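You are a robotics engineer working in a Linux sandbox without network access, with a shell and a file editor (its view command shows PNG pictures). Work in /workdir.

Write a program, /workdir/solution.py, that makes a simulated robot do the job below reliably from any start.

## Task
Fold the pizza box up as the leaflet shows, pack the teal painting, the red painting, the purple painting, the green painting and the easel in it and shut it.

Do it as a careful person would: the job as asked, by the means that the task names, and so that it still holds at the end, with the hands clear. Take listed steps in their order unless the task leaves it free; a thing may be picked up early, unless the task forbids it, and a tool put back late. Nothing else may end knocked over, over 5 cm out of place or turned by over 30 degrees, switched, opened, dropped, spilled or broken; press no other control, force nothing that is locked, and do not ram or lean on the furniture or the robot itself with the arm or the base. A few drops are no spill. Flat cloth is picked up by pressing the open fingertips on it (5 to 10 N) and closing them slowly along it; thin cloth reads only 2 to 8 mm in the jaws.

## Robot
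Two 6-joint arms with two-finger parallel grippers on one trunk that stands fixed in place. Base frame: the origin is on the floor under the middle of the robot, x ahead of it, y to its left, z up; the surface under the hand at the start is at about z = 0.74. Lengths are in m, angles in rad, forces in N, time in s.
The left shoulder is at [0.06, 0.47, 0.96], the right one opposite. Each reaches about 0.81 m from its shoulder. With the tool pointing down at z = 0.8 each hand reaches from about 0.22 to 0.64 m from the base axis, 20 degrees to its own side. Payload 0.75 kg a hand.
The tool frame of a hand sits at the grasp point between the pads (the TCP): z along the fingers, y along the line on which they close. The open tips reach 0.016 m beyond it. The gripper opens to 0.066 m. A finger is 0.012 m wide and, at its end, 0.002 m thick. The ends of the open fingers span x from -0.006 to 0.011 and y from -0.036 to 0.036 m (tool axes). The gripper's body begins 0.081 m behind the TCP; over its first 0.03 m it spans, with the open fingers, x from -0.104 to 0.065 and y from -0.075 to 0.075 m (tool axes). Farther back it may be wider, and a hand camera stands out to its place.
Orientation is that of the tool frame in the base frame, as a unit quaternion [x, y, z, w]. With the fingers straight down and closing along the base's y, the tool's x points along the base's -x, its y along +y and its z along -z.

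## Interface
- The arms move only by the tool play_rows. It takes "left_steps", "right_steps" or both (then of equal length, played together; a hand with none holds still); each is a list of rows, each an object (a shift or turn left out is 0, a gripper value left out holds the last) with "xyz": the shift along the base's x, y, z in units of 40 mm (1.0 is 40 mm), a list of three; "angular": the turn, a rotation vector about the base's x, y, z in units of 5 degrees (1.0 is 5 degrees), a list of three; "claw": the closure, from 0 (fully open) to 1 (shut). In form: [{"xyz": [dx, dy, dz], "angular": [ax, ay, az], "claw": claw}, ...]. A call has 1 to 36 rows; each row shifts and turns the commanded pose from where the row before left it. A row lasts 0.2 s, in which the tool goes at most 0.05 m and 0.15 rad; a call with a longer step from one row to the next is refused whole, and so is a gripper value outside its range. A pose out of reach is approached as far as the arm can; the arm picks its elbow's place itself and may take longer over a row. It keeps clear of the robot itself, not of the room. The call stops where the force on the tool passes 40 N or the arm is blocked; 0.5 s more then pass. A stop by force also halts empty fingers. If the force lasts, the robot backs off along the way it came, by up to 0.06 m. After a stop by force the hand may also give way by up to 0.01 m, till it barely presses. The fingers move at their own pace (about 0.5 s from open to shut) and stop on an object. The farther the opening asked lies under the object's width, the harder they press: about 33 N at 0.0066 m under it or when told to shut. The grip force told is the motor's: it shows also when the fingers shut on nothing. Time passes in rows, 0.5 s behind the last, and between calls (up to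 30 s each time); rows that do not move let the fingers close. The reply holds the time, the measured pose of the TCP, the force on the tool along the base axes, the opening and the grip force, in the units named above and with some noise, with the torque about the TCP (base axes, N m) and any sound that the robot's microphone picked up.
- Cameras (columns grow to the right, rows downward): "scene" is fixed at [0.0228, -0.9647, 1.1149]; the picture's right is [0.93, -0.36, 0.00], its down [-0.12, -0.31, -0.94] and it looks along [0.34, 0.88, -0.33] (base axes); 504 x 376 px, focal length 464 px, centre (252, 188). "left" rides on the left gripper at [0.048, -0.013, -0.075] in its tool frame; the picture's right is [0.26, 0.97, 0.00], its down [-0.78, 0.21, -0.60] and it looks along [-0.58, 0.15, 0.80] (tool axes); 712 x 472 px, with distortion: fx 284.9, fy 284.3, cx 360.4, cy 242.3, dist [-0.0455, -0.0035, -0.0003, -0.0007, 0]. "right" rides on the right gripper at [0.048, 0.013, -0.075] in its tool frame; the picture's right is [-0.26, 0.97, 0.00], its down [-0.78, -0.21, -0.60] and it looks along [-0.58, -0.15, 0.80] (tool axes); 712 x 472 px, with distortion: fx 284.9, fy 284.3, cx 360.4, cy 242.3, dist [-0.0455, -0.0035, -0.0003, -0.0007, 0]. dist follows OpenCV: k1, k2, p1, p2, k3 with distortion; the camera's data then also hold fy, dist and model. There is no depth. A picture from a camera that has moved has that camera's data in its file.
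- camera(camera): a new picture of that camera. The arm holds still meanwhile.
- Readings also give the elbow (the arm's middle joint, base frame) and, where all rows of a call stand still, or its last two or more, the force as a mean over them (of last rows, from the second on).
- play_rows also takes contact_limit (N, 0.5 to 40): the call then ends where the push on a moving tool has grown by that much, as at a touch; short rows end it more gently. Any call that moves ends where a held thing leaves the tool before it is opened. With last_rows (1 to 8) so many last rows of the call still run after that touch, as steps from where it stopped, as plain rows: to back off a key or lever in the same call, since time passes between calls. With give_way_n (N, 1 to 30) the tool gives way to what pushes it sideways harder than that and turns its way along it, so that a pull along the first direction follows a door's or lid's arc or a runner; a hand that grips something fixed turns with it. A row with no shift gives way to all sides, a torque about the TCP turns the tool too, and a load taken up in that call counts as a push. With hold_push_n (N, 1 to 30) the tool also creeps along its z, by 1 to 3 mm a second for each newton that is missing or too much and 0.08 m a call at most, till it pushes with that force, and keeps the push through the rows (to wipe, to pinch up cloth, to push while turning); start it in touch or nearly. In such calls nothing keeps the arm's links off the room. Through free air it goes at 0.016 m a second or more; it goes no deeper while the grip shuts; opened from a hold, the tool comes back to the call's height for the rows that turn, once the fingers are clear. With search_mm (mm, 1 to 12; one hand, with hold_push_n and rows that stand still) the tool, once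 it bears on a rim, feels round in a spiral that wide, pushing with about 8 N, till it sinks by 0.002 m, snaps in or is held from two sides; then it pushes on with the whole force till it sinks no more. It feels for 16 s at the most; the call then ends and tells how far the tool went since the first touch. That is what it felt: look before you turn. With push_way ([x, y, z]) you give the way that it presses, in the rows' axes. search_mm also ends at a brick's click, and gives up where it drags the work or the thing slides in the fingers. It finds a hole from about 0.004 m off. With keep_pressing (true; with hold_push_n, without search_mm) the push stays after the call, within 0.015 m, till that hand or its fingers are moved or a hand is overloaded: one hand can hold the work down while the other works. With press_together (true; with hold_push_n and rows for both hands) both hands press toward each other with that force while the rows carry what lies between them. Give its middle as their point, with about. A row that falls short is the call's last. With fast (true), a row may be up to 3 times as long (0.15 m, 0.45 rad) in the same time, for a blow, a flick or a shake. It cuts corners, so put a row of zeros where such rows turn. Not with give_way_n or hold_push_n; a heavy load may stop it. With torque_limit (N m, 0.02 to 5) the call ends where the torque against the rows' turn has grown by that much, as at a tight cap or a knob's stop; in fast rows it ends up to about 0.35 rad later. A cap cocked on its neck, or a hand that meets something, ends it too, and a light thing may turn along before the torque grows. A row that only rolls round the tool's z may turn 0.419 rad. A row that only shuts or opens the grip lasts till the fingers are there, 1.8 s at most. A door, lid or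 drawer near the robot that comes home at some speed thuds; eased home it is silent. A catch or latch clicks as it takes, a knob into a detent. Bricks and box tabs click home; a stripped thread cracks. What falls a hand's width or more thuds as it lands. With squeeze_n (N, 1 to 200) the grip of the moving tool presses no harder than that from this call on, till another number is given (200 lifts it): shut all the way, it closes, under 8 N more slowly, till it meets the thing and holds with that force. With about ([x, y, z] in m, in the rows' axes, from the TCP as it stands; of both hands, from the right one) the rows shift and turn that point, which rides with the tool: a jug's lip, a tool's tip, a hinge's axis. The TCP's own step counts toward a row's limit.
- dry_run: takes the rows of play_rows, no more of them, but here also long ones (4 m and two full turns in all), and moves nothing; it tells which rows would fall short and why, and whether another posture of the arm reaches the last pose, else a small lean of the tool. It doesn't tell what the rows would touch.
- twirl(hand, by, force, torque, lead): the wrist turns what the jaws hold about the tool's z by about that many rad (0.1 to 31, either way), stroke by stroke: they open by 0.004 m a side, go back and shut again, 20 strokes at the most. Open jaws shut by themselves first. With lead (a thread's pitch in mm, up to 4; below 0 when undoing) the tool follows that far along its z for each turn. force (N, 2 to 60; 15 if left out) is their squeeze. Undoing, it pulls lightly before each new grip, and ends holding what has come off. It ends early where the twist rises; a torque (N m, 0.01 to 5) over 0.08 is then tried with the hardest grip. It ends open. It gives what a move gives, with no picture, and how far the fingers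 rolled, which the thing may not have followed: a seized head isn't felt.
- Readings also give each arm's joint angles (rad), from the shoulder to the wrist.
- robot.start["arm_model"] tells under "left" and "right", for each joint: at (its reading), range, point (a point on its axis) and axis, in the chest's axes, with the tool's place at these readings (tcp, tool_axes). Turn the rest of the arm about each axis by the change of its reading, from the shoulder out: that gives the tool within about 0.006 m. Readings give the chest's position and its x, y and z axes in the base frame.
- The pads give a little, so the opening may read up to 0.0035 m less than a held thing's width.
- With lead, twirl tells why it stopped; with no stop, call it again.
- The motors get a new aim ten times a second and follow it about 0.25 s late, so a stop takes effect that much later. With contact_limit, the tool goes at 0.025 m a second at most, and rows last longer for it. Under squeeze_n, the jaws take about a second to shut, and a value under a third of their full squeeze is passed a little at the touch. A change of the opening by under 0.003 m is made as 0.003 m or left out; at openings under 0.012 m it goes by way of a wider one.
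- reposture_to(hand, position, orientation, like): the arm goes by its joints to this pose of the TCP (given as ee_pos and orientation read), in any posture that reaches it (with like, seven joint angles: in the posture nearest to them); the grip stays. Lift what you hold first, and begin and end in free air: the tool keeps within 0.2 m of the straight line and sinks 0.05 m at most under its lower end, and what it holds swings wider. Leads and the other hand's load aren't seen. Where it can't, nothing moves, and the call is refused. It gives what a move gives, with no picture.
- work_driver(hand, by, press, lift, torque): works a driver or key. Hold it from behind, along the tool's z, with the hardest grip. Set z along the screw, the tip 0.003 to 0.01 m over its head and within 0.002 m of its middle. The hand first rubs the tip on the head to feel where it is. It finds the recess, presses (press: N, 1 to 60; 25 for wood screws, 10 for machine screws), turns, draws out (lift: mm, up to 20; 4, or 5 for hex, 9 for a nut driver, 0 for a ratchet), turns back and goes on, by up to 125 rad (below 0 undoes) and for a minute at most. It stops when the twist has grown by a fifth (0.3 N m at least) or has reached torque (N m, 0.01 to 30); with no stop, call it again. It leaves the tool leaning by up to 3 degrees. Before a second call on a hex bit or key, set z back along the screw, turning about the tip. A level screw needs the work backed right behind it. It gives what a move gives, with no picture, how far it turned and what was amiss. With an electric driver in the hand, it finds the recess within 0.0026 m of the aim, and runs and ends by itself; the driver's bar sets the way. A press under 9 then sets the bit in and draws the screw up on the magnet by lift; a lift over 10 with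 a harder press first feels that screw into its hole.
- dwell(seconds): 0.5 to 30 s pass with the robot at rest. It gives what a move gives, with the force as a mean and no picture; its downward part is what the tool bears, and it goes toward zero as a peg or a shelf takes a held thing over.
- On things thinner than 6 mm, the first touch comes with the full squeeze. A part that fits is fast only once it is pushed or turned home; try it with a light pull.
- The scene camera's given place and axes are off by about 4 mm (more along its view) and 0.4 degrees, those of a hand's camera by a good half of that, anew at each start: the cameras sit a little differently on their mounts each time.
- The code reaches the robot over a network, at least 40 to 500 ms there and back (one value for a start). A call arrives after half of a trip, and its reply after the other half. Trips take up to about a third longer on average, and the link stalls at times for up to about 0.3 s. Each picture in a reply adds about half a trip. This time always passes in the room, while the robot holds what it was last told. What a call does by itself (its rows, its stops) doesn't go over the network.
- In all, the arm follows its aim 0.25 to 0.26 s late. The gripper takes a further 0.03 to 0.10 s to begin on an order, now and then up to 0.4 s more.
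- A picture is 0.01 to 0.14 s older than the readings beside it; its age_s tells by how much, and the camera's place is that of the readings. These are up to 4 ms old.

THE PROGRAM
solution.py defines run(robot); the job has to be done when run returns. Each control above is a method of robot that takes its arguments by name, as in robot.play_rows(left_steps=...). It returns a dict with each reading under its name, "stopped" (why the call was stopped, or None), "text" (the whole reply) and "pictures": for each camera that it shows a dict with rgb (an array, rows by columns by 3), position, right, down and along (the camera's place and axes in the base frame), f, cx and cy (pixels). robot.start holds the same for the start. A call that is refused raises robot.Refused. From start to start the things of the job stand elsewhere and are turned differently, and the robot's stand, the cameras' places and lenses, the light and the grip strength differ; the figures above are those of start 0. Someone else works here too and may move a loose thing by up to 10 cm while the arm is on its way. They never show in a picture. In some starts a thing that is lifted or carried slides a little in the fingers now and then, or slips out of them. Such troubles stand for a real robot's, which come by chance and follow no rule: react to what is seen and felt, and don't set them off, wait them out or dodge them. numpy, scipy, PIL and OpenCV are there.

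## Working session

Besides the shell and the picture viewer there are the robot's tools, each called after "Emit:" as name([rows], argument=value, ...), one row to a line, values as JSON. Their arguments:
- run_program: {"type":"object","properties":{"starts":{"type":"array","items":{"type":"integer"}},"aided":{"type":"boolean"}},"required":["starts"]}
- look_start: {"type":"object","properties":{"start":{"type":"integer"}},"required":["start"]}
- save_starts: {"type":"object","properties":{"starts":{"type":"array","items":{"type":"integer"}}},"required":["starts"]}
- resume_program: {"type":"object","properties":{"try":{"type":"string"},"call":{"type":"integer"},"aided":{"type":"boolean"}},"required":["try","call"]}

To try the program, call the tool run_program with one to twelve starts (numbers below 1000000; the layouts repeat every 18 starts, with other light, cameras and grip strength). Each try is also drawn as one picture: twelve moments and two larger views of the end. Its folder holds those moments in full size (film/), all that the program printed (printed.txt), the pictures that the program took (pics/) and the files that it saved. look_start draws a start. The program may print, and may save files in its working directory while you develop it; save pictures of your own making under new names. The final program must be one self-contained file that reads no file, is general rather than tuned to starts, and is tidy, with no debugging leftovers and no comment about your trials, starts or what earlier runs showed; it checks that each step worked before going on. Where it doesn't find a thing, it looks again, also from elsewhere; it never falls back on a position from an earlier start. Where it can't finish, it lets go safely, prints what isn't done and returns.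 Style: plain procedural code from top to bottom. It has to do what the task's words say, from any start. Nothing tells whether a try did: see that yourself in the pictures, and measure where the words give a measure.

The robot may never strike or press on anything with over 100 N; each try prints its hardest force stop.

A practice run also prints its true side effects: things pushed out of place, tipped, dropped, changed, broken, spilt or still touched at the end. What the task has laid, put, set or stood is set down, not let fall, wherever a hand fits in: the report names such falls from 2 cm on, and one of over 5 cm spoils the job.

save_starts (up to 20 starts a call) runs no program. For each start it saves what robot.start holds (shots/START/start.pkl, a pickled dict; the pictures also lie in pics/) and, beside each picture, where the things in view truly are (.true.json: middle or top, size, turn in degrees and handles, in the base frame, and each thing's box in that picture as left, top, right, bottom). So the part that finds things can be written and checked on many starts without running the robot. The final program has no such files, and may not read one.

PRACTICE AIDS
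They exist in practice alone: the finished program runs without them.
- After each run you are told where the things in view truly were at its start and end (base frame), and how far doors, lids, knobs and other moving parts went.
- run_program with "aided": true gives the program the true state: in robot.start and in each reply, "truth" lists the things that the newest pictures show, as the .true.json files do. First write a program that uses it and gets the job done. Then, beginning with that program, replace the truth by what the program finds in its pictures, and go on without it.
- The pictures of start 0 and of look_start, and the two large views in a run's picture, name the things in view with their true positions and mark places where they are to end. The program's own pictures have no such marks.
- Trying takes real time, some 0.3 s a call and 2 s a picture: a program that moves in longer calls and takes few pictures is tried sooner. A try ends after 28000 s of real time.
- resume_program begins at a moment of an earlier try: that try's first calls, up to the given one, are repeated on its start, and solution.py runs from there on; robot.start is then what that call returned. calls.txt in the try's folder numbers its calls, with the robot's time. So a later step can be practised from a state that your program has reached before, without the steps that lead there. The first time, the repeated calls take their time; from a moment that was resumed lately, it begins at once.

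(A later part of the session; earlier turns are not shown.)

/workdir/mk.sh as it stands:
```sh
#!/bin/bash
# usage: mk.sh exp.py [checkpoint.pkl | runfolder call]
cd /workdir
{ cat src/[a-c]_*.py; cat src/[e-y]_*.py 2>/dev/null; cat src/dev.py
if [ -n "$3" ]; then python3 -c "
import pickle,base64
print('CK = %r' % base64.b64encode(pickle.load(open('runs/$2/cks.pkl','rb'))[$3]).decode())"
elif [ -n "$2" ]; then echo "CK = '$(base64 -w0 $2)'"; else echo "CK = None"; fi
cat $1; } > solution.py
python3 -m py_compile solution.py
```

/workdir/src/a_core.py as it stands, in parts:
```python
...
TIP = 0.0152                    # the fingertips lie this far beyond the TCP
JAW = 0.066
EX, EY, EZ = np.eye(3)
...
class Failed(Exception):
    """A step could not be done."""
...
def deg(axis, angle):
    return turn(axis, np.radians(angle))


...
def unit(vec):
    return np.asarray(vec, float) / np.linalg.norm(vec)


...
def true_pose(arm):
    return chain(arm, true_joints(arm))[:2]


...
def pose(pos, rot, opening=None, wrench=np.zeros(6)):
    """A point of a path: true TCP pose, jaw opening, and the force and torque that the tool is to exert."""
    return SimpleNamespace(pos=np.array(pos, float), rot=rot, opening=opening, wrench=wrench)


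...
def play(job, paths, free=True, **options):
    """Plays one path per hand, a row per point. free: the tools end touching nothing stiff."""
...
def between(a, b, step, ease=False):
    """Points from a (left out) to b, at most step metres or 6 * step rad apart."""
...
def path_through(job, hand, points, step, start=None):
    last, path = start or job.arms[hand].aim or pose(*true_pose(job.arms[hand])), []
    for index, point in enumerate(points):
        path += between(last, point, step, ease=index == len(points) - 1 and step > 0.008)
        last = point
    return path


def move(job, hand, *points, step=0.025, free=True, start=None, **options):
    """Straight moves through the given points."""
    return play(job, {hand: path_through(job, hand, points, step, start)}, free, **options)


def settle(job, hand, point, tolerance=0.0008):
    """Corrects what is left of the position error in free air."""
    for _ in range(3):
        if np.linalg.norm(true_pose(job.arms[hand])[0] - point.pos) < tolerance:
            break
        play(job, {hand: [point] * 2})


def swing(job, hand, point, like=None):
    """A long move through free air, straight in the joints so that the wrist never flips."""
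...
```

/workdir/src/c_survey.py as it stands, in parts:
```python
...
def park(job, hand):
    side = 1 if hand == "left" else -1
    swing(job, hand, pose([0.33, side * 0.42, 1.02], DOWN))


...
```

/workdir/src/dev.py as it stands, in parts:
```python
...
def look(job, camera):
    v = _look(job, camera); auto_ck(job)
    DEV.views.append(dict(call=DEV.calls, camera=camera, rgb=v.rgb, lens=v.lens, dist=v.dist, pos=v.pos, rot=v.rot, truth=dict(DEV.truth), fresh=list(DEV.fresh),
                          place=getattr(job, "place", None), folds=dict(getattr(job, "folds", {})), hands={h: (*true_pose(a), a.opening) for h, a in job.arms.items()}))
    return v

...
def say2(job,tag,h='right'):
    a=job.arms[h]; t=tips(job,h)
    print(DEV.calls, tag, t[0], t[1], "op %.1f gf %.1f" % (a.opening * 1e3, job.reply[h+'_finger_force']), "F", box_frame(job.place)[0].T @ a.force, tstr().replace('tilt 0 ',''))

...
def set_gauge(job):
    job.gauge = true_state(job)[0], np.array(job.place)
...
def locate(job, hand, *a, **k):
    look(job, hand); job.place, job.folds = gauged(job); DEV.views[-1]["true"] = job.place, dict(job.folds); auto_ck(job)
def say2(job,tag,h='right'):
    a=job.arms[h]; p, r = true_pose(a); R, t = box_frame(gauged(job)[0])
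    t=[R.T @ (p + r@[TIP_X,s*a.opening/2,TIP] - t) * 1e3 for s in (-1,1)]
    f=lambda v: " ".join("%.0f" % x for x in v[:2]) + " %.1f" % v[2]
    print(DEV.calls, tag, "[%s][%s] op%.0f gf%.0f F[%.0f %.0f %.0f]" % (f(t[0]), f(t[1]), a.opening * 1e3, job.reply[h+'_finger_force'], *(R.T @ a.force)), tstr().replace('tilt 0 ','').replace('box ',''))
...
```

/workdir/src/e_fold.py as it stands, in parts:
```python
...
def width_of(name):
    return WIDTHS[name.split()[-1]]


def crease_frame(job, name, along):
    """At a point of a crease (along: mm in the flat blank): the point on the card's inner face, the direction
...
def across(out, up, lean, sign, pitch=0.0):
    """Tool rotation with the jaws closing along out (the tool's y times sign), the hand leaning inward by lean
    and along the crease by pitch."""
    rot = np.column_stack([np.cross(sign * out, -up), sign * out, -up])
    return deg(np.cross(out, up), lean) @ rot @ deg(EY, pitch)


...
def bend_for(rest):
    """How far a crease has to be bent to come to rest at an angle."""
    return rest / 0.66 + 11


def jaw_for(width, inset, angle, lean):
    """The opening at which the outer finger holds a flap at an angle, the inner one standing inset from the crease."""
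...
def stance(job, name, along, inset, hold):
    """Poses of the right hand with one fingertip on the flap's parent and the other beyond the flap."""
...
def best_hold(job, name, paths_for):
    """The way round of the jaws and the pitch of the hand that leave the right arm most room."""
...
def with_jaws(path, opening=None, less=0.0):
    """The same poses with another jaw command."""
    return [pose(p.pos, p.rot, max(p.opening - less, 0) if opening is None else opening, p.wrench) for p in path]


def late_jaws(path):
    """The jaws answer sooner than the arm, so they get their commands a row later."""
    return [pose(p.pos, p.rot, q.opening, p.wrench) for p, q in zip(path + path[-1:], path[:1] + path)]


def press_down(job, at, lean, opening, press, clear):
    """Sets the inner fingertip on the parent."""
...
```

```bash
cd /workdir && cat src/e_fold.py src/dev.py dev/x13.py dev/x16.py
```

```text
# ---------------------------------------------------------------- folding flaps

WIDTHS = {"side": 0.0482, "wing": 0.0392, "flap": 0.0407, "top": 0.053, "front": 0.053}


def width_of(name):
    return WIDTHS[name.split()[-1]]


def crease_frame(job, name, along):
    """At a point of a crease (along: mm in the flat blank): the point on the card's inner face, the direction
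    out toward the panel as if it were not folded, and the parent's inner normal."""
    panel = PANELS[name]
    rot, shift = panel_frames(job.place, job.folds)[panel.parent]
    point = panel.pivot + np.abs(panel.axis) * along / 1000 + [0, 0, CARD / 2]
    return rot @ point + shift, rot @ np.cross(EZ, panel.axis), rot[:, 2]


def across(out, up, lean, sign, pitch=0.0):
    """Tool rotation with the jaws closing along out (the tool's y times sign), the hand leaning inward by lean
    and along the crease by pitch."""
    rot = np.column_stack([np.cross(sign * out, -up), sign * out, -up])
    return deg(np.cross(out, up), lean) @ rot @ deg(EY, pitch)


def by_finger(point, rot, finger, opening, force=np.zeros(3)):
    """The pose that puts the inner edge of a fingertip (finger: +1 or -1 along the tool's y) at a point,
    where it pushes with a force."""
    lowest = 0.004 - 0.005 * np.clip(rot[2, 0] / 0.1, -1, 1)
    lever = rot @ [lowest, finger * opening / 2, TIP]
    return pose(point - lever, rot, opening, np.r_[force, np.cross(lever, force)])


def shut(path):
    return [pose(point.pos, point.rot, 0.0, point.wrench) for point in path]


def bend_for(rest):
    """How far a crease has to be bent to come to rest at an angle."""
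    return rest / 0.66 + 11


def jaw_for(width, inset, angle, lean):
    """The opening at which the outer finger holds a flap at an angle, the inner one standing inset from the crease."""
    angle, lean = np.radians([angle, lean])
    edge = np.array([inset + width * np.cos(angle) + CARD / 2 * np.sin(angle),
                     width * np.sin(angle) - CARD / 2 * (1 + np.cos(angle))])
    by_edge = edge @ [np.cos(lean), np.sin(lean)] - 0.087 * max(edge @ [-np.sin(lean), np.cos(lean)], 0)
    if angle - lean < 1:
        return by_edge
    return max(by_edge, (CARD / 2 * (1 + np.cos(angle)) + inset * np.sin(angle)) / np.sin(angle - lean))


def stance(job, name, along, inset, hold):
    """Poses of the right hand with one fingertip on the flap's parent and the other beyond the flap."""
    (crease, out, up), (sign, pitch) = crease_frame(job, name, along), hold

    def at(lean, opening, press=0.0, push=0.0, height=0.0):
        return by_finger(crease - inset * out + height * up, across(out, up, lean, sign, pitch), -sign, opening,
                         -press * up - push * out)
    return at


def best_hold(job, name, paths_for):
    """The way round of the jaws and the pitch of the hand that leave the right arm most room."""
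    options = []
    for pitch in (0, -10, 10, -20, 20, -30, 30):
        for sign in (1, -1):
            room = ease_of(job.arms["right"], paths_for((sign, pitch)))
            options.append((min(room, 0.25) - abs(pitch) / 300 + room / 100, room, sign, pitch))
        if max(options)[0] > 0.25:
            break
    if max(options)[1] < 0:
        raise Failed("the %s is out of reach" % name)
    return max(options)[2:]


def with_jaws(path, opening=None, less=0.0):
    """The same poses with another jaw command."""
    return [pose(p.pos, p.rot, max(p.opening - less, 0) if opening is None else opening, p.wrench) for p in path]


def late_jaws(path):
    """The jaws answer sooner than the arm, so they get their commands a row later."""
    return [pose(p.pos, p.rot, q.opening, p.wrench) for p, q in zip(path + path[-1:], path[:1] + path)]


def press_down(job, at, lean, opening, press, clear):
    """Sets the inner fingertip on the parent."""
    above = at(lean, opening, height=0.005)
    move(job, "right", at(lean, opening, height=clear), above, step=0.012)
    settle(job, "right", above)
    move(job, "right", at(lean, opening), at(lean, opening, press), at(lean, opening, press), step=0.004, free=False)
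    say2(job, "down")


def trimmed(job, at):
    """The stance with its force corrected by what the reading lacks now."""
    arm = job.arms["right"]
    if arm.aim is None:
        return at
    missing = np.clip(0.7 * (arm.aim.wrench[:3] + arm.force), -5, 5)

    def corrected(*args, **options):
        point = at(*args, **options)
        point.wrench[:3] += missing * min(np.linalg.norm(point.wrench[:3]) / 10, 1)
        return point
    return corrected


def let_go(job, at, lean, press, stages, clear):
    """Lets a flap spring back through (lean, opening) stages while the inner fingertip still holds the box down."""
    arm = job.arms["right"]
    if arm.aim:
        start = at(lean, arm.opening, press)
        path = path_through(job, "right", [at(lean, arm.opening, 13)] + [at(*stage, 13) for stage in stages], 0.0025, start)
        play(job, {"right": late_jaws(path + between(path[-1], at(*stages[-1]), 0.005))}, free=False)
    pos, rot = true_pose(arm)
    move(job, "right", pose(pos + 0.003 * EZ, rot, arm.opening), pose(pos + clear * unit(EZ - rot[:, 2]), rot, arm.opening),
         step=0.012, squeeze_n=200)
    say2(job, "up")


def lift_stroke(job, name, along, hold, squeeze=13):
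    """One fingertip presses on the parent, the other grips the flap's edge, and the hand rolls inward."""
    arm, width, angle = job.arms["right"], width_of(name), job.folds[name]
    flat, lean, rise = angle < 9, 40, width * np.sin(np.radians(angle))
    inset = min(JAW - 0.005 - jaw_for(width, 0, angle, 0), 0.024)
    opening = min(jaw_for(width, inset, angle, 0) + 0.005, JAW)
    first, press, push, squeeze = (-2.6, 25, 5, squeeze) if flat else (0, 16, 2, 7)
    at = stance(job, name, along, inset, hold)
    press_down(job, at, first, opening, press - 3, rise + 0.012)
    play(job, {"right": with_jaws([at(first, opening - 0.004, press, push)] * 5, 0.0)}, free=False, squeeze_n=6)
    say2(job, "squeeze")
    at, inset = trimmed(job, at), arm.opening - width * np.cos(np.radians(angle))

    def span(k):
        k = np.radians(k)
        return inset * np.cos(k) + np.sqrt(max(width ** 2 - (rise + inset * np.sin(k)) ** 2, 0.0003))

    leans = np.r_[[first] * 3, np.arange(first, 12, 1.0) if flat else [], np.arange(12.5 if flat else 2.5, lean + 1, 2.5)]
    path = [at(k, span(k), np.interp(k, [8, 30], [press, 16]), np.interp(k, [8, 30], [push, 2])) for k in leans]
    play(job, {"right": with_jaws(path, 0.0)}, free=False, squeeze_n=squeeze)
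    say2(job, "roll %.0f" % (span(lean) * 1e3))
    let_go(job, at, lean, 16, [(lean - 6, min(max(inset * 0.8 + width + 0.002, arm.opening + 0.004), JAW))], 0.05)


def hook_stroke(job, name, along, hold, goal):
    """With one fingertip on the parent, the other pulls the standing flap over to the goal angle."""
    width, angle, lean = width_of(name), job.folds[name], 38
    inset = min(JAW - 0.005 - jaw_for(width, 0, angle, 0), width)
    opening = min(jaw_for(width, inset, angle, 0) + 0.005, JAW)
    at = stance(job, name, along, inset, hold)
    press_down(job, at, 0, opening, 16, width + 0.012)
    at = trimmed(job, at)
    stages = [(lean * min(1.6 * t, 1), angle + t * (goal - angle)) for t in np.linspace(0, 1, 25)[1:]]
    path = [at(k, min(jaw_for(width, inset, bent, k), opening), 16) for k, bent in stages]
    play(job, {"right": late_jaws(path)}, free=False)
    say2(job, "hook %.0f op %.1f" % (goal, path[-1].opening * 1e3))
    let_go(job, at, lean, 16, [(k, min(jaw_for(width, inset, 75, k), JAW)) for k in (15,)], 0.06)


def raise_flap(job, name, along, target):
    """Lifts a flap in strokes, and over-bends it, until it rests at the target angle."""
    width = width_of(name)

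    def trial(hold):
        near, far = stance(job, name, along, 0.012, hold), stance(job, name, along, width, hold)
        return [near(0, JAW, height=0.08), near(-4, JAW), near(40, 0.05)] + [far(38, 0.025)] * (target > 55)

    hold, goal = best_hold(job, name, trial), 0
    print("--", name, hold)
    for _ in range(10):
        swing(job, "right", stance(job, name, along, 0.012, hold)(0, JAW, height=0.09))
        locate(job, "right", name)
        angle = job.folds[name]
        if angle > target - 3:
            return
        if _ and angle < last + 0.5: raise Failed("no progress")
        last = angle
        if angle < 50:
            lift_stroke(job, name, along, hold)
        else:
            goal = goal + min(target - angle, 8) / 0.66 if goal else bend_for(target)
            hook_stroke(job, name, along, hold, goal)
    raise Failed("the %s did not stay up" % name)


def on_panel(job, name, along, angle, reach, hold, opening, press=0.0):
    """The pose with the jaws on either face of a flap at an angle, the fingertips reach from the crease."""
    crease, out, up = crease_frame(job, name, along)
    rot = across(out, up, angle - 90, *hold)
    radial = reach * (np.cos(np.radians(angle)) * out + np.sin(np.radians(angle)) * up)
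    lever = rot @ [0.004, 0, TIP]
    return pose(crease - up * CARD / 2 + radial - lever, rot, opening, np.r_[-press * EZ, np.cross(lever - radial, -press * EZ)])


def moved(job, place):
    """The job as it would be with the box at another place."""
    return SimpleNamespace(**{**vars(job), "place": np.array(place, float)})


def carry_box(job, name, along, place):
    """Takes the box by a standing flap and slides it to a place (x, y, yaw)."""
    width, angle = width_of(name), np.clip(job.folds[name], 75, 95)
    stops = [moved(job, job.place + t * (place - job.place)) for t in np.linspace(0, 1, 5)]

    def at(stop, hold, opening, reach=width - 0.02):
        return on_panel(stop, name, along, angle, reach, hold, opening)

    hold = best_hold(job, name, lambda hold: [at(job, hold, 0, width + 0.02)] + [at(stop, hold, 0) for stop in stops])
    swing(job, "right", at(job, hold, 0.045, width + 0.03))
    move(job, "right", at(job, hold, 0.045), step=0.012)
    play(job, {"right": [at(job, hold, 0.0)] * 4}, free=False, squeeze_n=25)
    move(job, "right", *[at(stop, hold, 0.0) for stop in stops[1:]], step=0.01, free=False)
    move(job, "right", at(stops[-1], hold, 0.04), at(stops[-1], hold, 0.04, width + 0.03), step=0.01)
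    job.place = np.array(place, float)


# ---------------------------------------------------------------- dev helpers
import pickle, base64, time
np.set_printoptions(suppress=True, precision=1, linewidth=220)
NAMES = {"front wall": "front", "wall top": "top", "inner wall": "inner", "back wall": "back", "lid": "lid", "lid flap": "flap"}
for _a, _b in (("left", "far"), ("right", "near")):
    for _c, _d in (("side", "side"), ("front ear", "front ear"), ("back ear", "back ear"), ("lid wing", "wing")):
        NAMES[_a + " " + _c] = _b + " " + _d
DEV = SimpleNamespace(stops=0, max_stops=1, calls=0, log=[], truth={}, fresh={}, views=[], job=None)

def note_truth(reply):
    if "truth" in reply:
        DEV.fresh = {t["name"]: t for t in reply["truth"]}
        DEV.truth.update(DEV.fresh)

def true_place():
    b = DEV.truth["pizza box"]
    return np.r_[b["centre"][:2], np.radians(b["yaw"] % 360 - 180)]

def true_folds():
    return {NAMES[n[10:]]: t["now"] for n, t in DEV.fresh.items() if "now" in t}

def tstr():
    if "pizza box" not in DEV.truth: return ""
    b = DEV.truth["pizza box"]
    sh = lambda n: "".join(w[0] for w in n.split()) if " " in n else n
    return "box %.0f %.0f %.0f yaw %.0f tilt %s | " % (*(np.array(b["centre"]) * 1e3), b["yaw"] % 360 - 180, b["tilt"]) + " ".join("%s=%.0f" % (sh(n), v) for n, v in sorted(true_folds().items()) if abs(v) > 0.5)

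def wrap(robot):
    def mk(name):
        def call(**kw):
            r = getattr(robot, name)(**kw)
            DEV.calls += 1
            note_truth(r)
            if r.get("stopped"):
                print("  STOP", DEV.calls, r["stopped"][:90]); DEV.stops += 1
                if DEV.stops > DEV.max_stops: raise SystemExit
            for line in r["text"].split("\n"):
                if name != "dry_run" and ("sound" in line or "hear" in line or "short" in line): print("  TXT", DEV.calls, line[:200])
            DEV.log.append((DEV.calls, name, {k: v for k, v in r.items() if k not in ("pictures", "text", "truth")},
                            {h: (a.command, a.side.copy(), a.lag.copy()) for h, a in DEV.job.arms.items()} if DEV.job else None))
            return r
        return call
    note_truth(robot.start)
    return SimpleNamespace(start=robot.start, Refused=robot.Refused, **{n: mk(n) for n in ("play_rows", "camera", "dwell", "dry_run", "reposture_to")})

def checkpoint(job, name):
    d = {k: v for k, v in vars(job).items() if k not in ("robot", "reply", "matches")}
    pickle.dump((d, DEV.calls, DEV.truth), open("ck_%s.pkl" % name, "wb"))
    print("CHECKPOINT", name, "call", DEV.calls, "t %.0f" % job.reply["time_s"], tstr())

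def restore(robot):
    d, DEV.calls, tr = pickle.loads(base64.b64decode(CK))
    DEV.truth = {**tr, **DEV.truth}
    job = SimpleNamespace(**d, robot=robot, matches=[])
    if "left_ee_pos" in robot.start: take_reply(job, robot.start)
    DEV.job = job
    for a in job.arms.values():
        if not hasattr(a, "anchor"): a.aim = a.anchor = None
    return job

DEV.cks = {}
def auto_ck(job):
    DEV.cks[DEV.calls] = pickle.dumps(({k: v for k, v in vars(job).items() if k not in ("robot", "reply", "matches", "views")}, DEV.calls, DEV.truth))
_play = play
def play(job, *a, **k):
    DEV.job = job
    r = _play(job, *a, **k); auto_ck(job)
    return r

def dump():
    pickle.dump(DEV.cks, open("cks.pkl", "wb"))
    pickle.dump(DEV.log, open("log.pkl", "wb"))
    pickle.dump(DEV.views, open("views.pkl", "wb"))

def tipbox(job, hand):
    p, r = true_pose(job.arms[hand]); R, t = box_frame(job.place)
    return R.T @ (p + TIP * r[:, 2] - t) * 1e3

def say(job, tag, hand="right"):
    a = job.arms[hand]
    print(DEV.calls, tag, "tip", tipbox(job, hand), "op %.1f" % (a.opening * 1e3), "F", box_frame(job.place)[0].T @ a.force, tstr())

_look = look
def look(job, camera):
    v = _look(job, camera); auto_ck(job)
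    DEV.views.append(dict(call=DEV.calls, camera=camera, rgb=v.rgb, lens=v.lens, dist=v.dist, pos=v.pos, rot=v.rot, truth=dict(DEV.truth), fresh=list(DEV.fresh),
                          place=getattr(job, "place", None), folds=dict(getattr(job, "folds", {})), hands={h: (*true_pose(a), a.opening) for h, a in job.arms.items()}))
    return v

def relocate_flat(job, h, target=(0,0,0)):
    v = look(job, h); m = match_blank(v, job.place, sure=True)
    def f(x):
        R, t = box_frame(x); return ((project(v, m.local @ R.T + t)[0] - m.target) * m.normals).sum(axis=1)
    job.place = least_squares(f, job.place, x_scale=[1, 1, 5]).x
def leanof(job,h,out,up):
    r=true_pose(job.arms[h])[1]; return np.degrees(np.arctan2(r[:,2]@out,-r[:,2]@up))
def tips(job,h):
    p, r = true_pose(job.arms[h]); R, t = box_frame(job.place); o=job.arms[h].opening
    return [R.T @ (p + r@[TIP_X,s*o/2,TIP] - t) * 1e3 for s in (-1,1)]
def say2(job,tag,h='right'):
    a=job.arms[h]; t=tips(job,h)
    print(DEV.calls, tag, t[0], t[1], "op %.1f gf %.1f" % (a.opening * 1e3, job.reply[h+'_finger_force']), "F", box_frame(job.place)[0].T @ a.force, tstr().replace('tilt 0 ',''))

def run(robot):
    try: experiment(restore(wrap(robot)) if CK else make_job(wrap(robot)))
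    except (Failed, SystemExit) as e: print("FAILED", e)
    finally: dump()

def true_state(job):
    folds = dict(job.folds); folds.update({NAMES[n[10:]]: t["now"] for n, t in DEV.truth.items() if "now" in t})
    seen = [("floor" if n == "pizza box" else NAMES[n[10:]], t["centre"]) for n, t in DEV.fresh.items() if n == "pizza box" or "now" in t]
    def f(x):
        fr = panel_frames(x, folds)
        return np.r_[np.concatenate([(fr[n][0] @ np.r_[(PANELS[n].outline.min(0) + PANELS[n].outline.max(0)) / 2, 0.0015] + fr[n][1])[:2] - c[:2] for n, c in seen] + [[]]), (x - true_place()) * [0.3, 0.3, 0.03]]
    return least_squares(f, true_place()).x, folds
def set_gauge(job):
    job.gauge = true_state(job)[0], np.array(job.place)
def gauged(job):
    (t0, c0), (t, folds) = job.gauge, true_state(job)
    return np.r_[c0[:2] + turn(EZ, c0[2] - t0[2])[:2, :2] @ (t[:2] - t0[:2]), t[2] + c0[2] - t0[2]], folds
def locate(job, hand, *a, **k):
    look(job, hand); job.place, job.folds = gauged(job); DEV.views[-1]["true"] = job.place, dict(job.folds); auto_ck(job)
def say2(job,tag,h='right'):
    a=job.arms[h]; p, r = true_pose(a); R, t = box_frame(gauged(job)[0])
    t=[R.T @ (p + r@[TIP_X,s*a.opening/2,TIP] - t) * 1e3 for s in (-1,1)]
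    f=lambda v: " ".join("%.0f" % x for x in v[:2]) + " %.1f" % v[2]
    print(DEV.calls, tag, "[%s][%s] op%.0f gf%.0f F[%.0f %.0f %.0f]" % (f(t[0]), f(t[1]), a.opening * 1e3, job.reply[h+'_finger_force'], *(R.T @ a.force)), tstr().replace('tilt 0 ','').replace('box ',''))
TIP_X=0.004
def experiment(job):
    if not hasattr(job,'gauge'): look(job,'right'); set_gauge(job)
    raise_flap(job,'near side',0,88)
    carry_box(job,'near side',0,np.array([0.40,-0.32,-0.05])); locate(job,'right'); print(job.place*1e3)
    raise_flap(job,'far side',0,88)
_cf=command_for
def command_for(arm,q,wrench=np.zeros(6),motion=None): return _cf(arm,q,wrench)
def test(job,name,hold,top,push=6,along=0):
    h='right'; arm=job.arms[h]; width=width_of(name); inset=JAW-0.004-width; first=-2.6; press=27
    swing(job,h,stance(job,name,along,inset,hold)(0,JAW,height=0.07)); locate(job,h)
    print('--',name,hold,top,'start %.0f'%job.folds[name])
    at0=stance(job,name,along,inset,hold); bias=np.zeros(3)
    def at(*a):
        p=at0(*a); p.wrench[:3]+=bias; return p
    def reg(lean,op,press,push,s):
        for i in range(2):
            play(job,{h:shut([at(lean,op,press,push)]*4)},free=False,squeeze_n=s)
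            bias[:]+=0.8*(at0(lean,op,press,push).wrench[:3]+arm.force)
    above=at0(first,JAW,height=0.005); move(job,h,above,step=0.012); settle(job,h,above)
    move(job,h,at(first,JAW),at(first,JAW,22),step=0.004,free=False); say2(job,'down')
    reg(first,JAW-0.004,press,push,7); say2(job,'sq')
    op=arm.opening
    play(job,{h:shut([at(k,op,press,push) for k in np.r_[first,first,np.arange(first,top,1.0),top]])},free=False,squeeze_n=13); say2(job,'roll')
    if arm.opening>op-0.008: reg(top,op,press,0,13); say2(job,'null')
    for s in (10,8,6,4,2):
        if arm.opening<op-0.008: break
        play(job,{h:shut([at(top,op,press,0)]*3)},free=False,squeeze_n=s); say2(job,'s%d'%s)
    pos,rot=true_pose(arm); op=arm.opening
    move(job,h,pose(pos,rot,op),pose(pos+0.015*EZ,rot,op),at0(0,JAW,height=0.06),step=0.01)
def experiment(job):
    h='right'; arm=job.arms[h]
    if not hasattr(job,'gauge'): look(job,'right'); set_gauge(job)
    test(job,'near side',(-1,0),3.5)
    test(job,'near side',(-1,0),12)
```

View /workdir/start0/pics/000_scene.png

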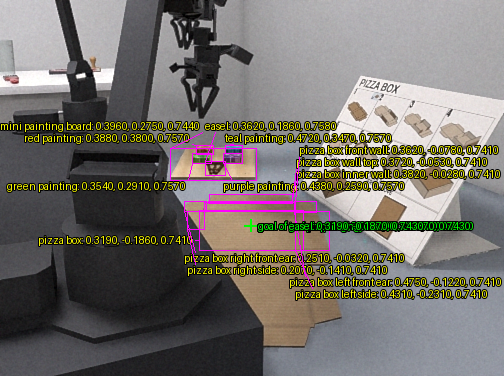

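View /workdir/tmp/layouts.png

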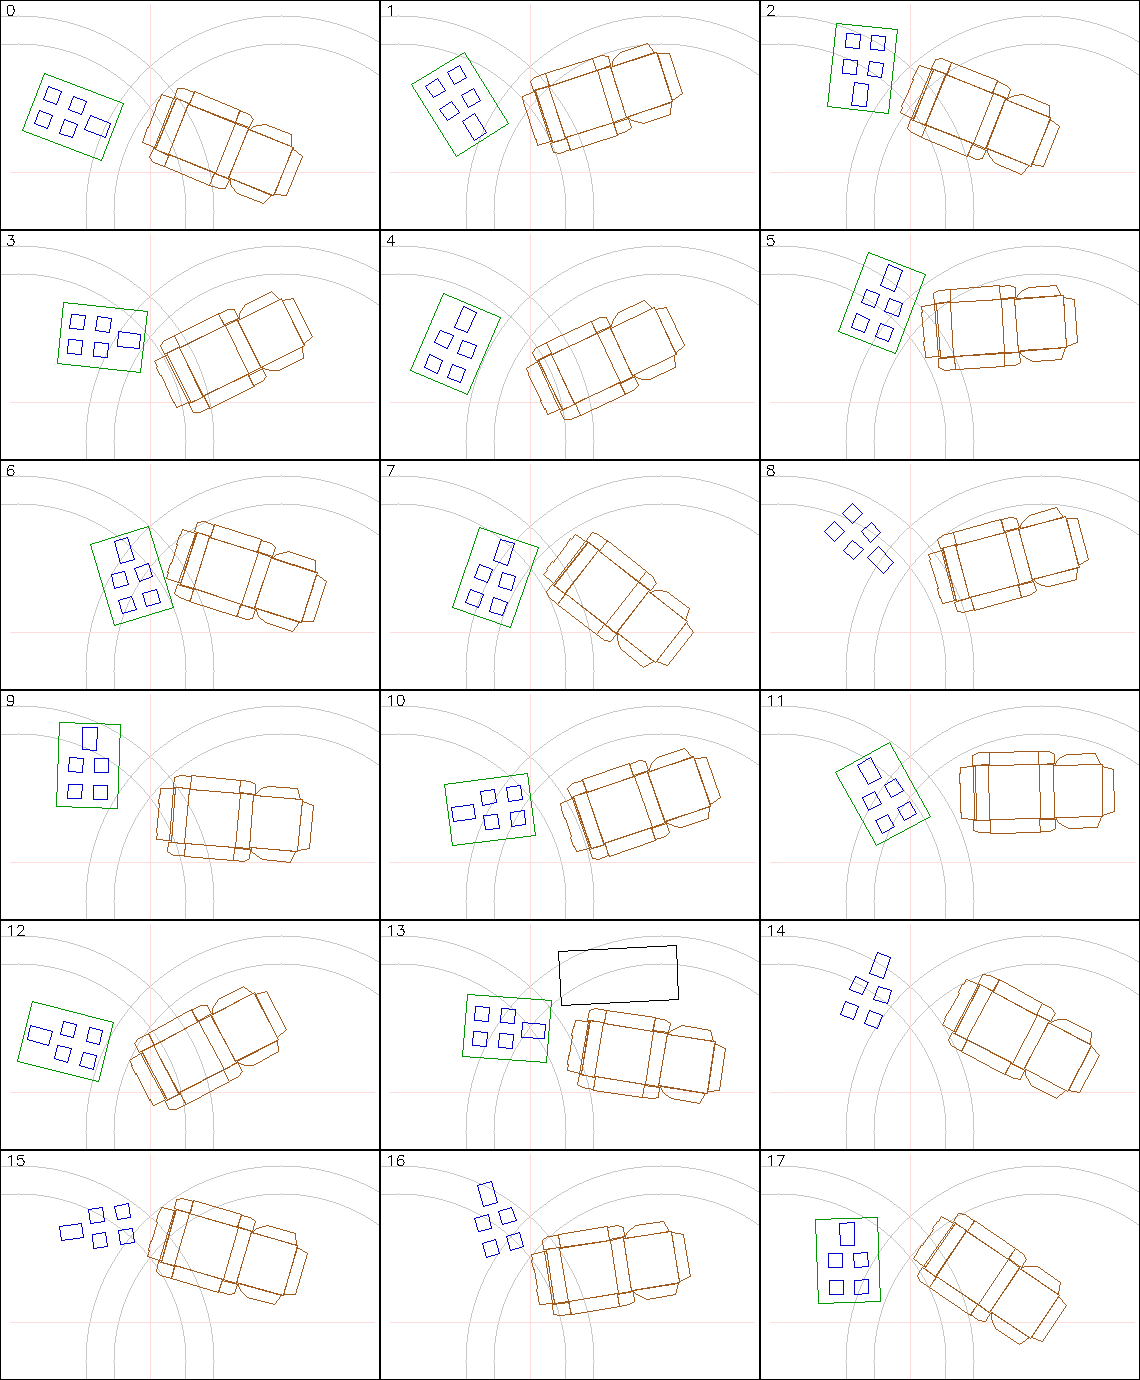

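```bash
cd /workdir && ls runs | tail -5; ls runs/037_start5 runs/037_start5/film; ls tmp | head -80; cat runs/037_start5/printed.txt | cut -c1-170
```

```text
033_start5
034_start5
035_start5
036_start5
037_start5
runs/037_start5:
calls.txt
cks.pkl
film
film.png
log.pkl
pics
printed.txt
solution.py
views.pkl

runs/037_start5/film:
00_46s.png
01_61s.png
02_77s.png
03_98s.png
04_114s.png
05_128s.png
06_147s.png
07_167s.png
08_186s.png
09_222s.png
10_247s.png
11_264s.png
a.png
b.png
ba.pkl
ba.py
c.png
calib.pkl
calib.py
cam.py
ck51.pkl
kfit.py
lag.py
lag2.py
lag3.py
layouts.png
layouts.py
m_left_0.png
m_left_1.png
m_right_0.png
m_right_1.png
m_scene_0.png
m_scene_1.png
mont.py
port.py
rect.py
stiff.py
stiff2.py
stiff3.py
-- near side (-1, 0)
27 down [-149 -0 0.2][-85 -1 2.7] op65 gf0 F[3 2 24] 465 -241 741 yaw 4 | 
28 squeeze [-148 -0 0.4][-85 -1 2.7] op63 gf3 F[-7 -3 33] 464 -241 741 yaw 4 | 
29 roll 59 [-114 -5 20.4][-97 -5 6.6] op22 gf0 F[-8 -3 3] 464 -242 742 yaw 5 | ns=10
31 up [-129 -4 85.5][-77 -4 51.1] op62 gf0 F[1 0 -5] 474 -238 742 yaw 4 | ns=10
36 down [-149 -1 2.8][-83 -0 2.7] op66 gf0 F[5 3 12] 474 -238 741 yaw 4 | ns=10
37 squeeze [-143 -0 2.5][-84 -0 2.6] op59 gf4 F[-2 -1 18] 473 -239 741 yaw 4 | ns=10
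38 roll 55 [-124 -0 36.5][-83 0 3.1] op53 gf4 F[-13 -5 22] 473 -239 741 yaw 4 | ns=59
40 up [-118 -0 84.2][-69 -0 51.2] op59 gf0 F[1 1 -5] 474 -238 742 yaw 4 | ns=26
45 down [-144 -1 2.8][-78 -1 2.9] op66 gf0 F[-0 -0 13] 473 -238 741 yaw 4 | ns=26
46 squeeze [-137 -1 2.4][-79 -1 2.6] op58 gf6 F[-4 -2 16] 472 -239 741 yaw 4 | ns=26
47 roll 48 [-110 -1 28.7][-78 -1 3.3] op41 gf0 F[-9 -3 20] 472 -239 741 yaw 4 | ns=89
49 up [-115 1 87.6][-63 1 53.1] op62 gf0 F[5 3 -5] 474 -238 742 yaw 4 | ns=46
54 down [-134 -0 2.7][-72 -0 2.8] op61 gf1 F[4 1 13] 474 -238 741 yaw 4 | ns=46
55 squeeze [-119 -0 2.4][-75 -1 2.6] op43 gf4 F[-1 -1 14] 471 -238 741 yaw 4 | ns=57
56 roll 33 [-86 -1 11.0][-76 -1 3.3] op12 gf6 F[-12 -4 18] 471 -238 741 yaw 4 | ns=134
58 up [-110 0 83.3][-62 1 50.9] op58 gf0 F[1 1 -4] 479 -236 741 yaw 4 | nbe=-1 nfe=-1 ns=69
62 down [-117 -1 2.4][-51 -0 2.6] op66 gf0 F[0 0 12] 479 -236 741 yaw 4 | nbe=-1 nfe=-1 ns=69
63 hook 144 op 28.3 [-74 -1 20.0][-51 -0 2.7] op28 gf1 F[-14 -7 28] 477 -236 741 yaw 5 | nbe=-9 nfe=-10 ns=139
  STOP 64 stopped in row 2 (right hand): the held thing left the tool; the commanded pose is now the
65 up [-92 -1 73.6][-69 0 56.2] op28 gf0 F[1 2 -5] 512 -236 762 yaw 2 tilt 8 | nbe=-1 nfe=-1 ns=95
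70 down [-108 -0 2.0][-48 -0 2.1] op60 gf1 F[-0 -0 15] 510 -236 741 yaw 2 | nbe=-1 nfe=-1 ns=78
71 hook 156 op 22.0 [-68 -1 17.0][-50 -0 2.8] op23 gf6 F[-18 -8 27] 511 -235 741 yaw 3 | nbe=-35 nfe=-35 ns=149
73 up [-106 -1 77.5][-44 -0 61.3] op64 gf0 F[1 1 -6] 514 -234 742 yaw 2 | nbe=-16 nfe=-16 ns=84
79 down [-104 -1 2.0][-48 -1 2.2] op56 gf1 F[2 1 16] 514 -234 741 yaw 2 | nbe=-16 nfe=-16 ns=84
80 hook 162 op 17.8 [-66 -0 13.6][-51 0 2.6] op18 gf5 F[-3 -2 22] 518 -233 741 yaw 2 | nbe=-65 nfe=-65 ns=157
82 up [-109 -1 78.3][-45 0 61.6] op66 gf0 F[0 1 -5] 519 -232 742 yaw 2 | nbe=-31 nfe=-31 ns=88
[ 400.7 -317.2  -27.2]
-- far side (-1, 10)
96 down [150 -4 -0.3][84 -5 2.5] op66 gf0 F[-4 -2 25] 390 -301 741 yaw 0 | ns=88
97 squeeze [146 -4 -0.5][84 -5 2.4] op62 gf7 F[12 5 29] 390 -301 741 yaw 0 | ns=88
98 roll 58 [90 -3 10.3][86 -3 7.4] op5 gf0 F[2 -0 1] 399 -299 742 yaw 0 | nfe=-31 ns=88
100 up [114 -2 85.4][63 -2 51.1] op61 gf0 F[6 3 -6] 395 -299 742 yaw 0 | nfe=-31 ns=88
FAILED no progress
```

```bash
cd /workdir && cp src/e_fold.py tmp/e_fold_old.py && python3 - <<'EOF'
s=open('src/e_fold.py').read()
a=s.index('def across'); b=s.index('def shut')
s=s[:a]+'''def across(out, up, lean, sign, pitch=0.0, skew=0.0):
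    """Tool rotation with the jaws closing along out (the tool's y times sign), the hand leaning inward by lean
    and along the crease by pitch. skew turns the low corner of the outer fingertip inward."""
    rot = deg(up, -skew * sign * np.sign(pitch)) @ np.column_stack([np.cross(sign * out, -up), sign * out, -up])
    return deg(np.cross(out, up), lean) @ rot @ deg(EY, pitch)


def tip_lever(rot, finger, opening):
    """From the TCP to the inner edge of a fingertip (finger: +1 or -1 along the tool's y), where that is lowest."""
    return rot @ [0.004 - 0.005 * np.clip(rot[2, 0] / 0.1, -1, 1), finger * opening / 2, TIP]


def by_finger(point, rot, finger, opening, force=np.zeros(3)):
    """The pose that puts a fingertip at a point, where it pushes with a force."""
    lever = tip_lever(rot, finger, opening)
    return pose(point - lever, rot, opening, np.r_[force, np.cross(lever, force)])


'''+s[s.index('def bend_for'):]
a=s.index('def stance'); b=s.index('def best_hold')
s=s[:a]+'''def stance(job, name, along, inset, hold):
    """Where the right hand's inner fingertip stands on a flap's parent, the outer one being beyond the flap."""
    crease, out, up = crease_frame(job, name, along)
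    return SimpleNamespace(tip=crease - inset * out, out=out, up=up, hold=hold, trim=np.zeros(3), lean=0.0)


def at(stand, lean, opening, press=0.0, push=0.0, height=0.0):
    """The pose in a stance; the hand presses down and pushes inward with the given forces."""
    force = -press * stand.up - push * stand.out + stand.trim * min(press / 10, 1)
    return by_finger(stand.tip + height * stand.up, across(stand.out, stand.up, lean, *stand.hold, 4), -stand.hold[0],
                     opening, force)


def anchor(job, stand):
    """Moves the stance to where the inner fingertip has come to stand, and notes the hand's lean."""
    arm = job.arms["right"]
    pos, rot = true_pose(arm)
    slip = pos + tip_lever(rot, -stand.hold[0], arm.opening) - stand.tip
    stand.tip = stand.tip + slip - (slip @ stand.up) * stand.up
    stand.trim = (stand.trim @ stand.up) * stand.up
    stand.lean = np.degrees(np.arctan2(rot[:, 2] @ stand.out, -rot[:, 2] @ stand.up))


def trim(job, stand):
    """Corrects the stance's force by what the reading lacks now."""
    arm = job.arms["right"]
    if arm.aim:
        stand.trim = np.clip(stand.trim + 0.8 * (arm.aim.wrench[:3] - stand.trim + arm.force), -9, 9)


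'''+s[b:]
a=s.index('def press_down'); b=s.index('def on_panel')
s=s[:a]+'''def press_down(job, stand, lean, opening, press, clear):
    """Sets the inner fingertip on the parent."""
    above = at(stand, lean, opening, height=0.005)
    move(job, "right", at(stand, lean, opening, height=clear), above, step=0.012)
    settle(job, "right", above)
    move(job, "right", at(stand, lean, opening), *[at(stand, lean, opening, press)] * 2, step=0.004, free=False)
    say2(job, "down")


def let_go(job, stand, stages, clear):
    """Lets a flap spring back through (lean, opening) stages while the inner fingertip still holds the box down."""
    arm = job.arms["right"]
    for _ in range(2):
        anchor(job, stand)
        start = at(stand, stand.lean, min(arm.opening + 0.003, JAW), 13)
        path = [start] + path_through(job, "right", [at(stand, *stage, 13) for stage in stages], 0.0025, start)
        if play(job, {"right": late_jaws(path + between(path[-1], at(stand, *stages[-1]), 0.005))}, free=False):
            break
    pos, rot = true_pose(arm)
    move(job, "right", pose(pos + 0.003 * EZ, rot, arm.opening), pose(pos + clear * unit(EZ - rot[:, 2]), rot, arm.opening),
         step=0.012, squeeze_n=200)
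    say2(job, "up")


def pry_stroke(job, name, along, hold, lean=-2.8, squeeze=13, top=24):
    """The first lift of a flap that lies flat: the outer fingertip takes its cut edge along by friction."""
    arm, press, push = job.arms["right"], 26, 6
    stand = stance(job, name, along, JAW - 0.0045 - width_of(name), hold)
    press_down(job, stand, lean, JAW, 22, 0.012)
    for _ in range(2):
        play(job, {"right": with_jaws([at(stand, lean, JAW - 0.004, press, push)] * 4, 0.0)}, free=False, squeeze_n=7)
        trim(job, stand)
    say2(job, "squeeze")
    opening = arm.opening
    path = [at(stand, k, opening, press, push) for k in np.r_[lean, lean, np.arange(lean, 10, 1.0), np.arange(10, top, 1.5)]]
    play(job, {"right": with_jaws(path, opening - 0.016)}, free=False, squeeze_n=squeeze)
    say2(job, "roll")
    held = arm.aim is not None and arm.opening > opening - 0.012
    if held:
        path = [at(stand, k, arm.opening, np.interp(k, [8, top], [16, press]), 2) for k in np.linspace(top, 8, 8)]
        play(job, {"right": with_jaws(path, arm.opening - 0.006)}, free=False, squeeze_n=6)
        say2(job, "back")
    let_go(job, stand, [(8, JAW)], 0.04)
    return held


def lift_stroke(job, name, along, hold):
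    """One fingertip presses on the parent, the other grips the flap's edge, and the hand rolls inward."""
    arm, width, angle, lean = job.arms["right"], width_of(name), job.folds[name], 40
    rise, inset = width * np.sin(np.radians(angle)), min(JAW - 0.005 - jaw_for(width, 0, angle, 0), 0.024)
    opening = min(jaw_for(width, inset, angle, 0) + 0.005, JAW)
    stand = stance(job, name, along, inset, hold)
    press = np.interp(angle, [6, 20], [22, 16])
    press_down(job, stand, -1, opening, press - 3, rise + 0.012)
    play(job, {"right": with_jaws([at(stand, -1, opening - 0.004, press, 2)] * 5, 0.0)}, free=False, squeeze_n=6)
    say2(job, "squeeze")
    trim(job, stand)
    inset = arm.opening - width * np.cos(np.radians(angle))

    def span(k):
        k = np.radians(k)
        return inset * np.cos(k) + np.sqrt(max(width ** 2 - (rise + inset * np.sin(k)) ** 2, 0.0003))

    path = [at(stand, k, span(k), np.interp(k, [15, 35], [press, 16]), 2) for k in np.r_[-1, -1, np.arange(0, lean + 1, 2.5)]]
    play(job, {"right": with_jaws(path, 0.0)}, free=False, squeeze_n=round(press * 0.44))
    say2(job, "roll %.0f" % (span(lean) * 1e3))
    let_go(job, stand, [(lean - 6, min(max(inset * 0.8 + width + 0.002, arm.opening + 0.004), JAW))], 0.05)


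def hook_stroke(job, name, along, hold, goal):
    """With one fingertip on the parent, the other pulls the standing flap over to the goal angle."""
    width, angle, lean = width_of(name), job.folds[name], 38
    inset = min(JAW - 0.005 - jaw_for(width, 0, angle, 0), width)
    opening = min(jaw_for(width, inset, angle, 0) + 0.005, JAW)
    stand = stance(job, name, along, inset, hold)
    press_down(job, stand, 0, opening, 16, width + 0.012)
    trim(job, stand)
    stages = [(lean * min(1.6 * t, 1), angle + t * (goal - angle)) for t in np.linspace(0, 1, 25)[1:]]
    path = [at(stand, k, min(jaw_for(width, inset, bent, k), opening), 16) for k, bent in stages]
    play(job, {"right": late_jaws(path)}, free=False)
    say2(job, "hook %.0f op %.1f" % (goal, path[-1].opening * 1e3))
    let_go(job, stand, [(15, min(jaw_for(width, inset, 70, 15), JAW))], 0.06)


def flap_hold(job, name, along, target):
    def trial(hold):
        near, far = stance(job, name, along, 0.012, hold), stance(job, name, along, width_of(name), hold)
        return [at(near, 0, JAW, height=0.08), at(near, -4, JAW), at(near, 40, 0.05)] + [at(far, 38, 0.025)] * (target > 55)

    return best_hold(job, name, trial)


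def raise_flap(job, name, along, target):
    """Lifts a flap in strokes, and over-bends it, until it rests at the target angle."""
    hold, goal, last = flap_hold(job, name, along, target), 0, -1
    print("--", name, hold)
    for _ in range(12):
        swing(job, "right", at(stance(job, name, along, 0.012, hold), 0, JAW, height=0.09))
        locate(job, "right", name)
        angle = job.folds[name]
        if angle > target - 3:
            return
        if _ > 1 and angle < last + 0.5: raise Failed("no progress")
        last = angle
        if angle < 6:
            pry_stroke(job, name, along, hold)
        elif angle < 50:
            lift_stroke(job, name, along, hold)
        else:
            goal = goal + min(target - angle, 8) / 0.66 if goal else bend_for(target) + 5
            hook_stroke(job, name, along, hold, goal)
    raise Failed("the %s did not stay up" % name)


'''+s[b:]
s=s.replace('''    def at(stop, hold, opening, reach=width - 0.02):
        return on_panel''','''    def grip(stop, hold, opening, reach=width - 0.02):
        return on_panel''')
a=s.index('    hold = best_hold(job, name, lambda hold: [at(job')
s=s[:a]+s[a:].replace('at(job','grip(job').replace('at(stop','grip(stop')
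open('src/e_fold.py','w').write(s)
EOF
cat dev/x1.py | head -30
cat > dev/x17.py <<'EOF'
def experiment(job):
    if not hasattr(job,'gauge'): look(job,'right'); set_gauge(job)
    print(job.place*1e3)
    park(job,'left')
    raise_flap(job,'far side',0,77)
EOF
./mk.sh dev/x17.py runs/007_start16/ck_cal.pkl
```

```text
def run(robot):
    job = make_job(wrap(robot)); t0=time.time()
    survey(job)
    print('place',job.place*1e3,true_place()*1e3,[ (m.count,round(m.share,2)) for _,m in job.matches],time.time()-t0)
    print(np.degrees(job.arms['right'].flaw[:8])*10,job.arms['right'].flaw[8:]*1e3)
    park(job,'right')
    for x, y, distance, heading, pitch, roll in ((0,100,0.3,-60,10,0),(0,120,0.24,-100,20,0),(0,120,0.22,-20,10,-25),(0,130,0.22,-70,35,0),(0,150,0.24,-130,10,20),(0,150,0.22,20,0,-30)):
        print(calibrate_from(job,'left',viewpoint(in_box(job,x,y,0),distance,heading,pitch,roll=roll)))
    print(np.degrees(job.arms['left'].flaw[:8])*10,job.arms['left'].flaw[8:]*1e3)
    park(job,'left')
    checkpoint(job,'cal')
    rng=np.random.default_rng(0)
    swing(job,'right',pose([0.38,-0.2,0.86],DOWN))
    for k in range(12):
        pt=pose(np.array([0.38,-0.2,0.86])+rng.normal(size=3)*[0.03,0.003][k%2],from_vec(rng.normal(size=3)*0.2)@DOWN) if k%2==0 else pose(pt.pos+rng.normal(size=3)*0.003,pt.rot)
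        move(job,'right',pt); e=true_pose(job.arms['right'])[0]-pt.pos; c=DEV.calls
        settle(job,'right',pt); print(e*1e3,(true_pose(job.arms['right'])[0]-pt.pos)*1e3,DEV.calls-c)
    # gripper portraits
    swing(job,'right',pose([0.36,-0.08,0.88],DOWN,0.066))
    swing(job,'left',viewpoint(np.array([0.36,-0.08,0.95]),0.27,-90,62,opening=0.066))
    for hd,op in((0,0.066),(90,0.066),(90,0.0),(180-20,0.0),(-90,0.03)):
        swing(job,'right',pose([0.36,-0.08,0.88],deg(EZ,hd)@DOWN,op)); look(job,'left'); look(job,'right')
    dump()
```

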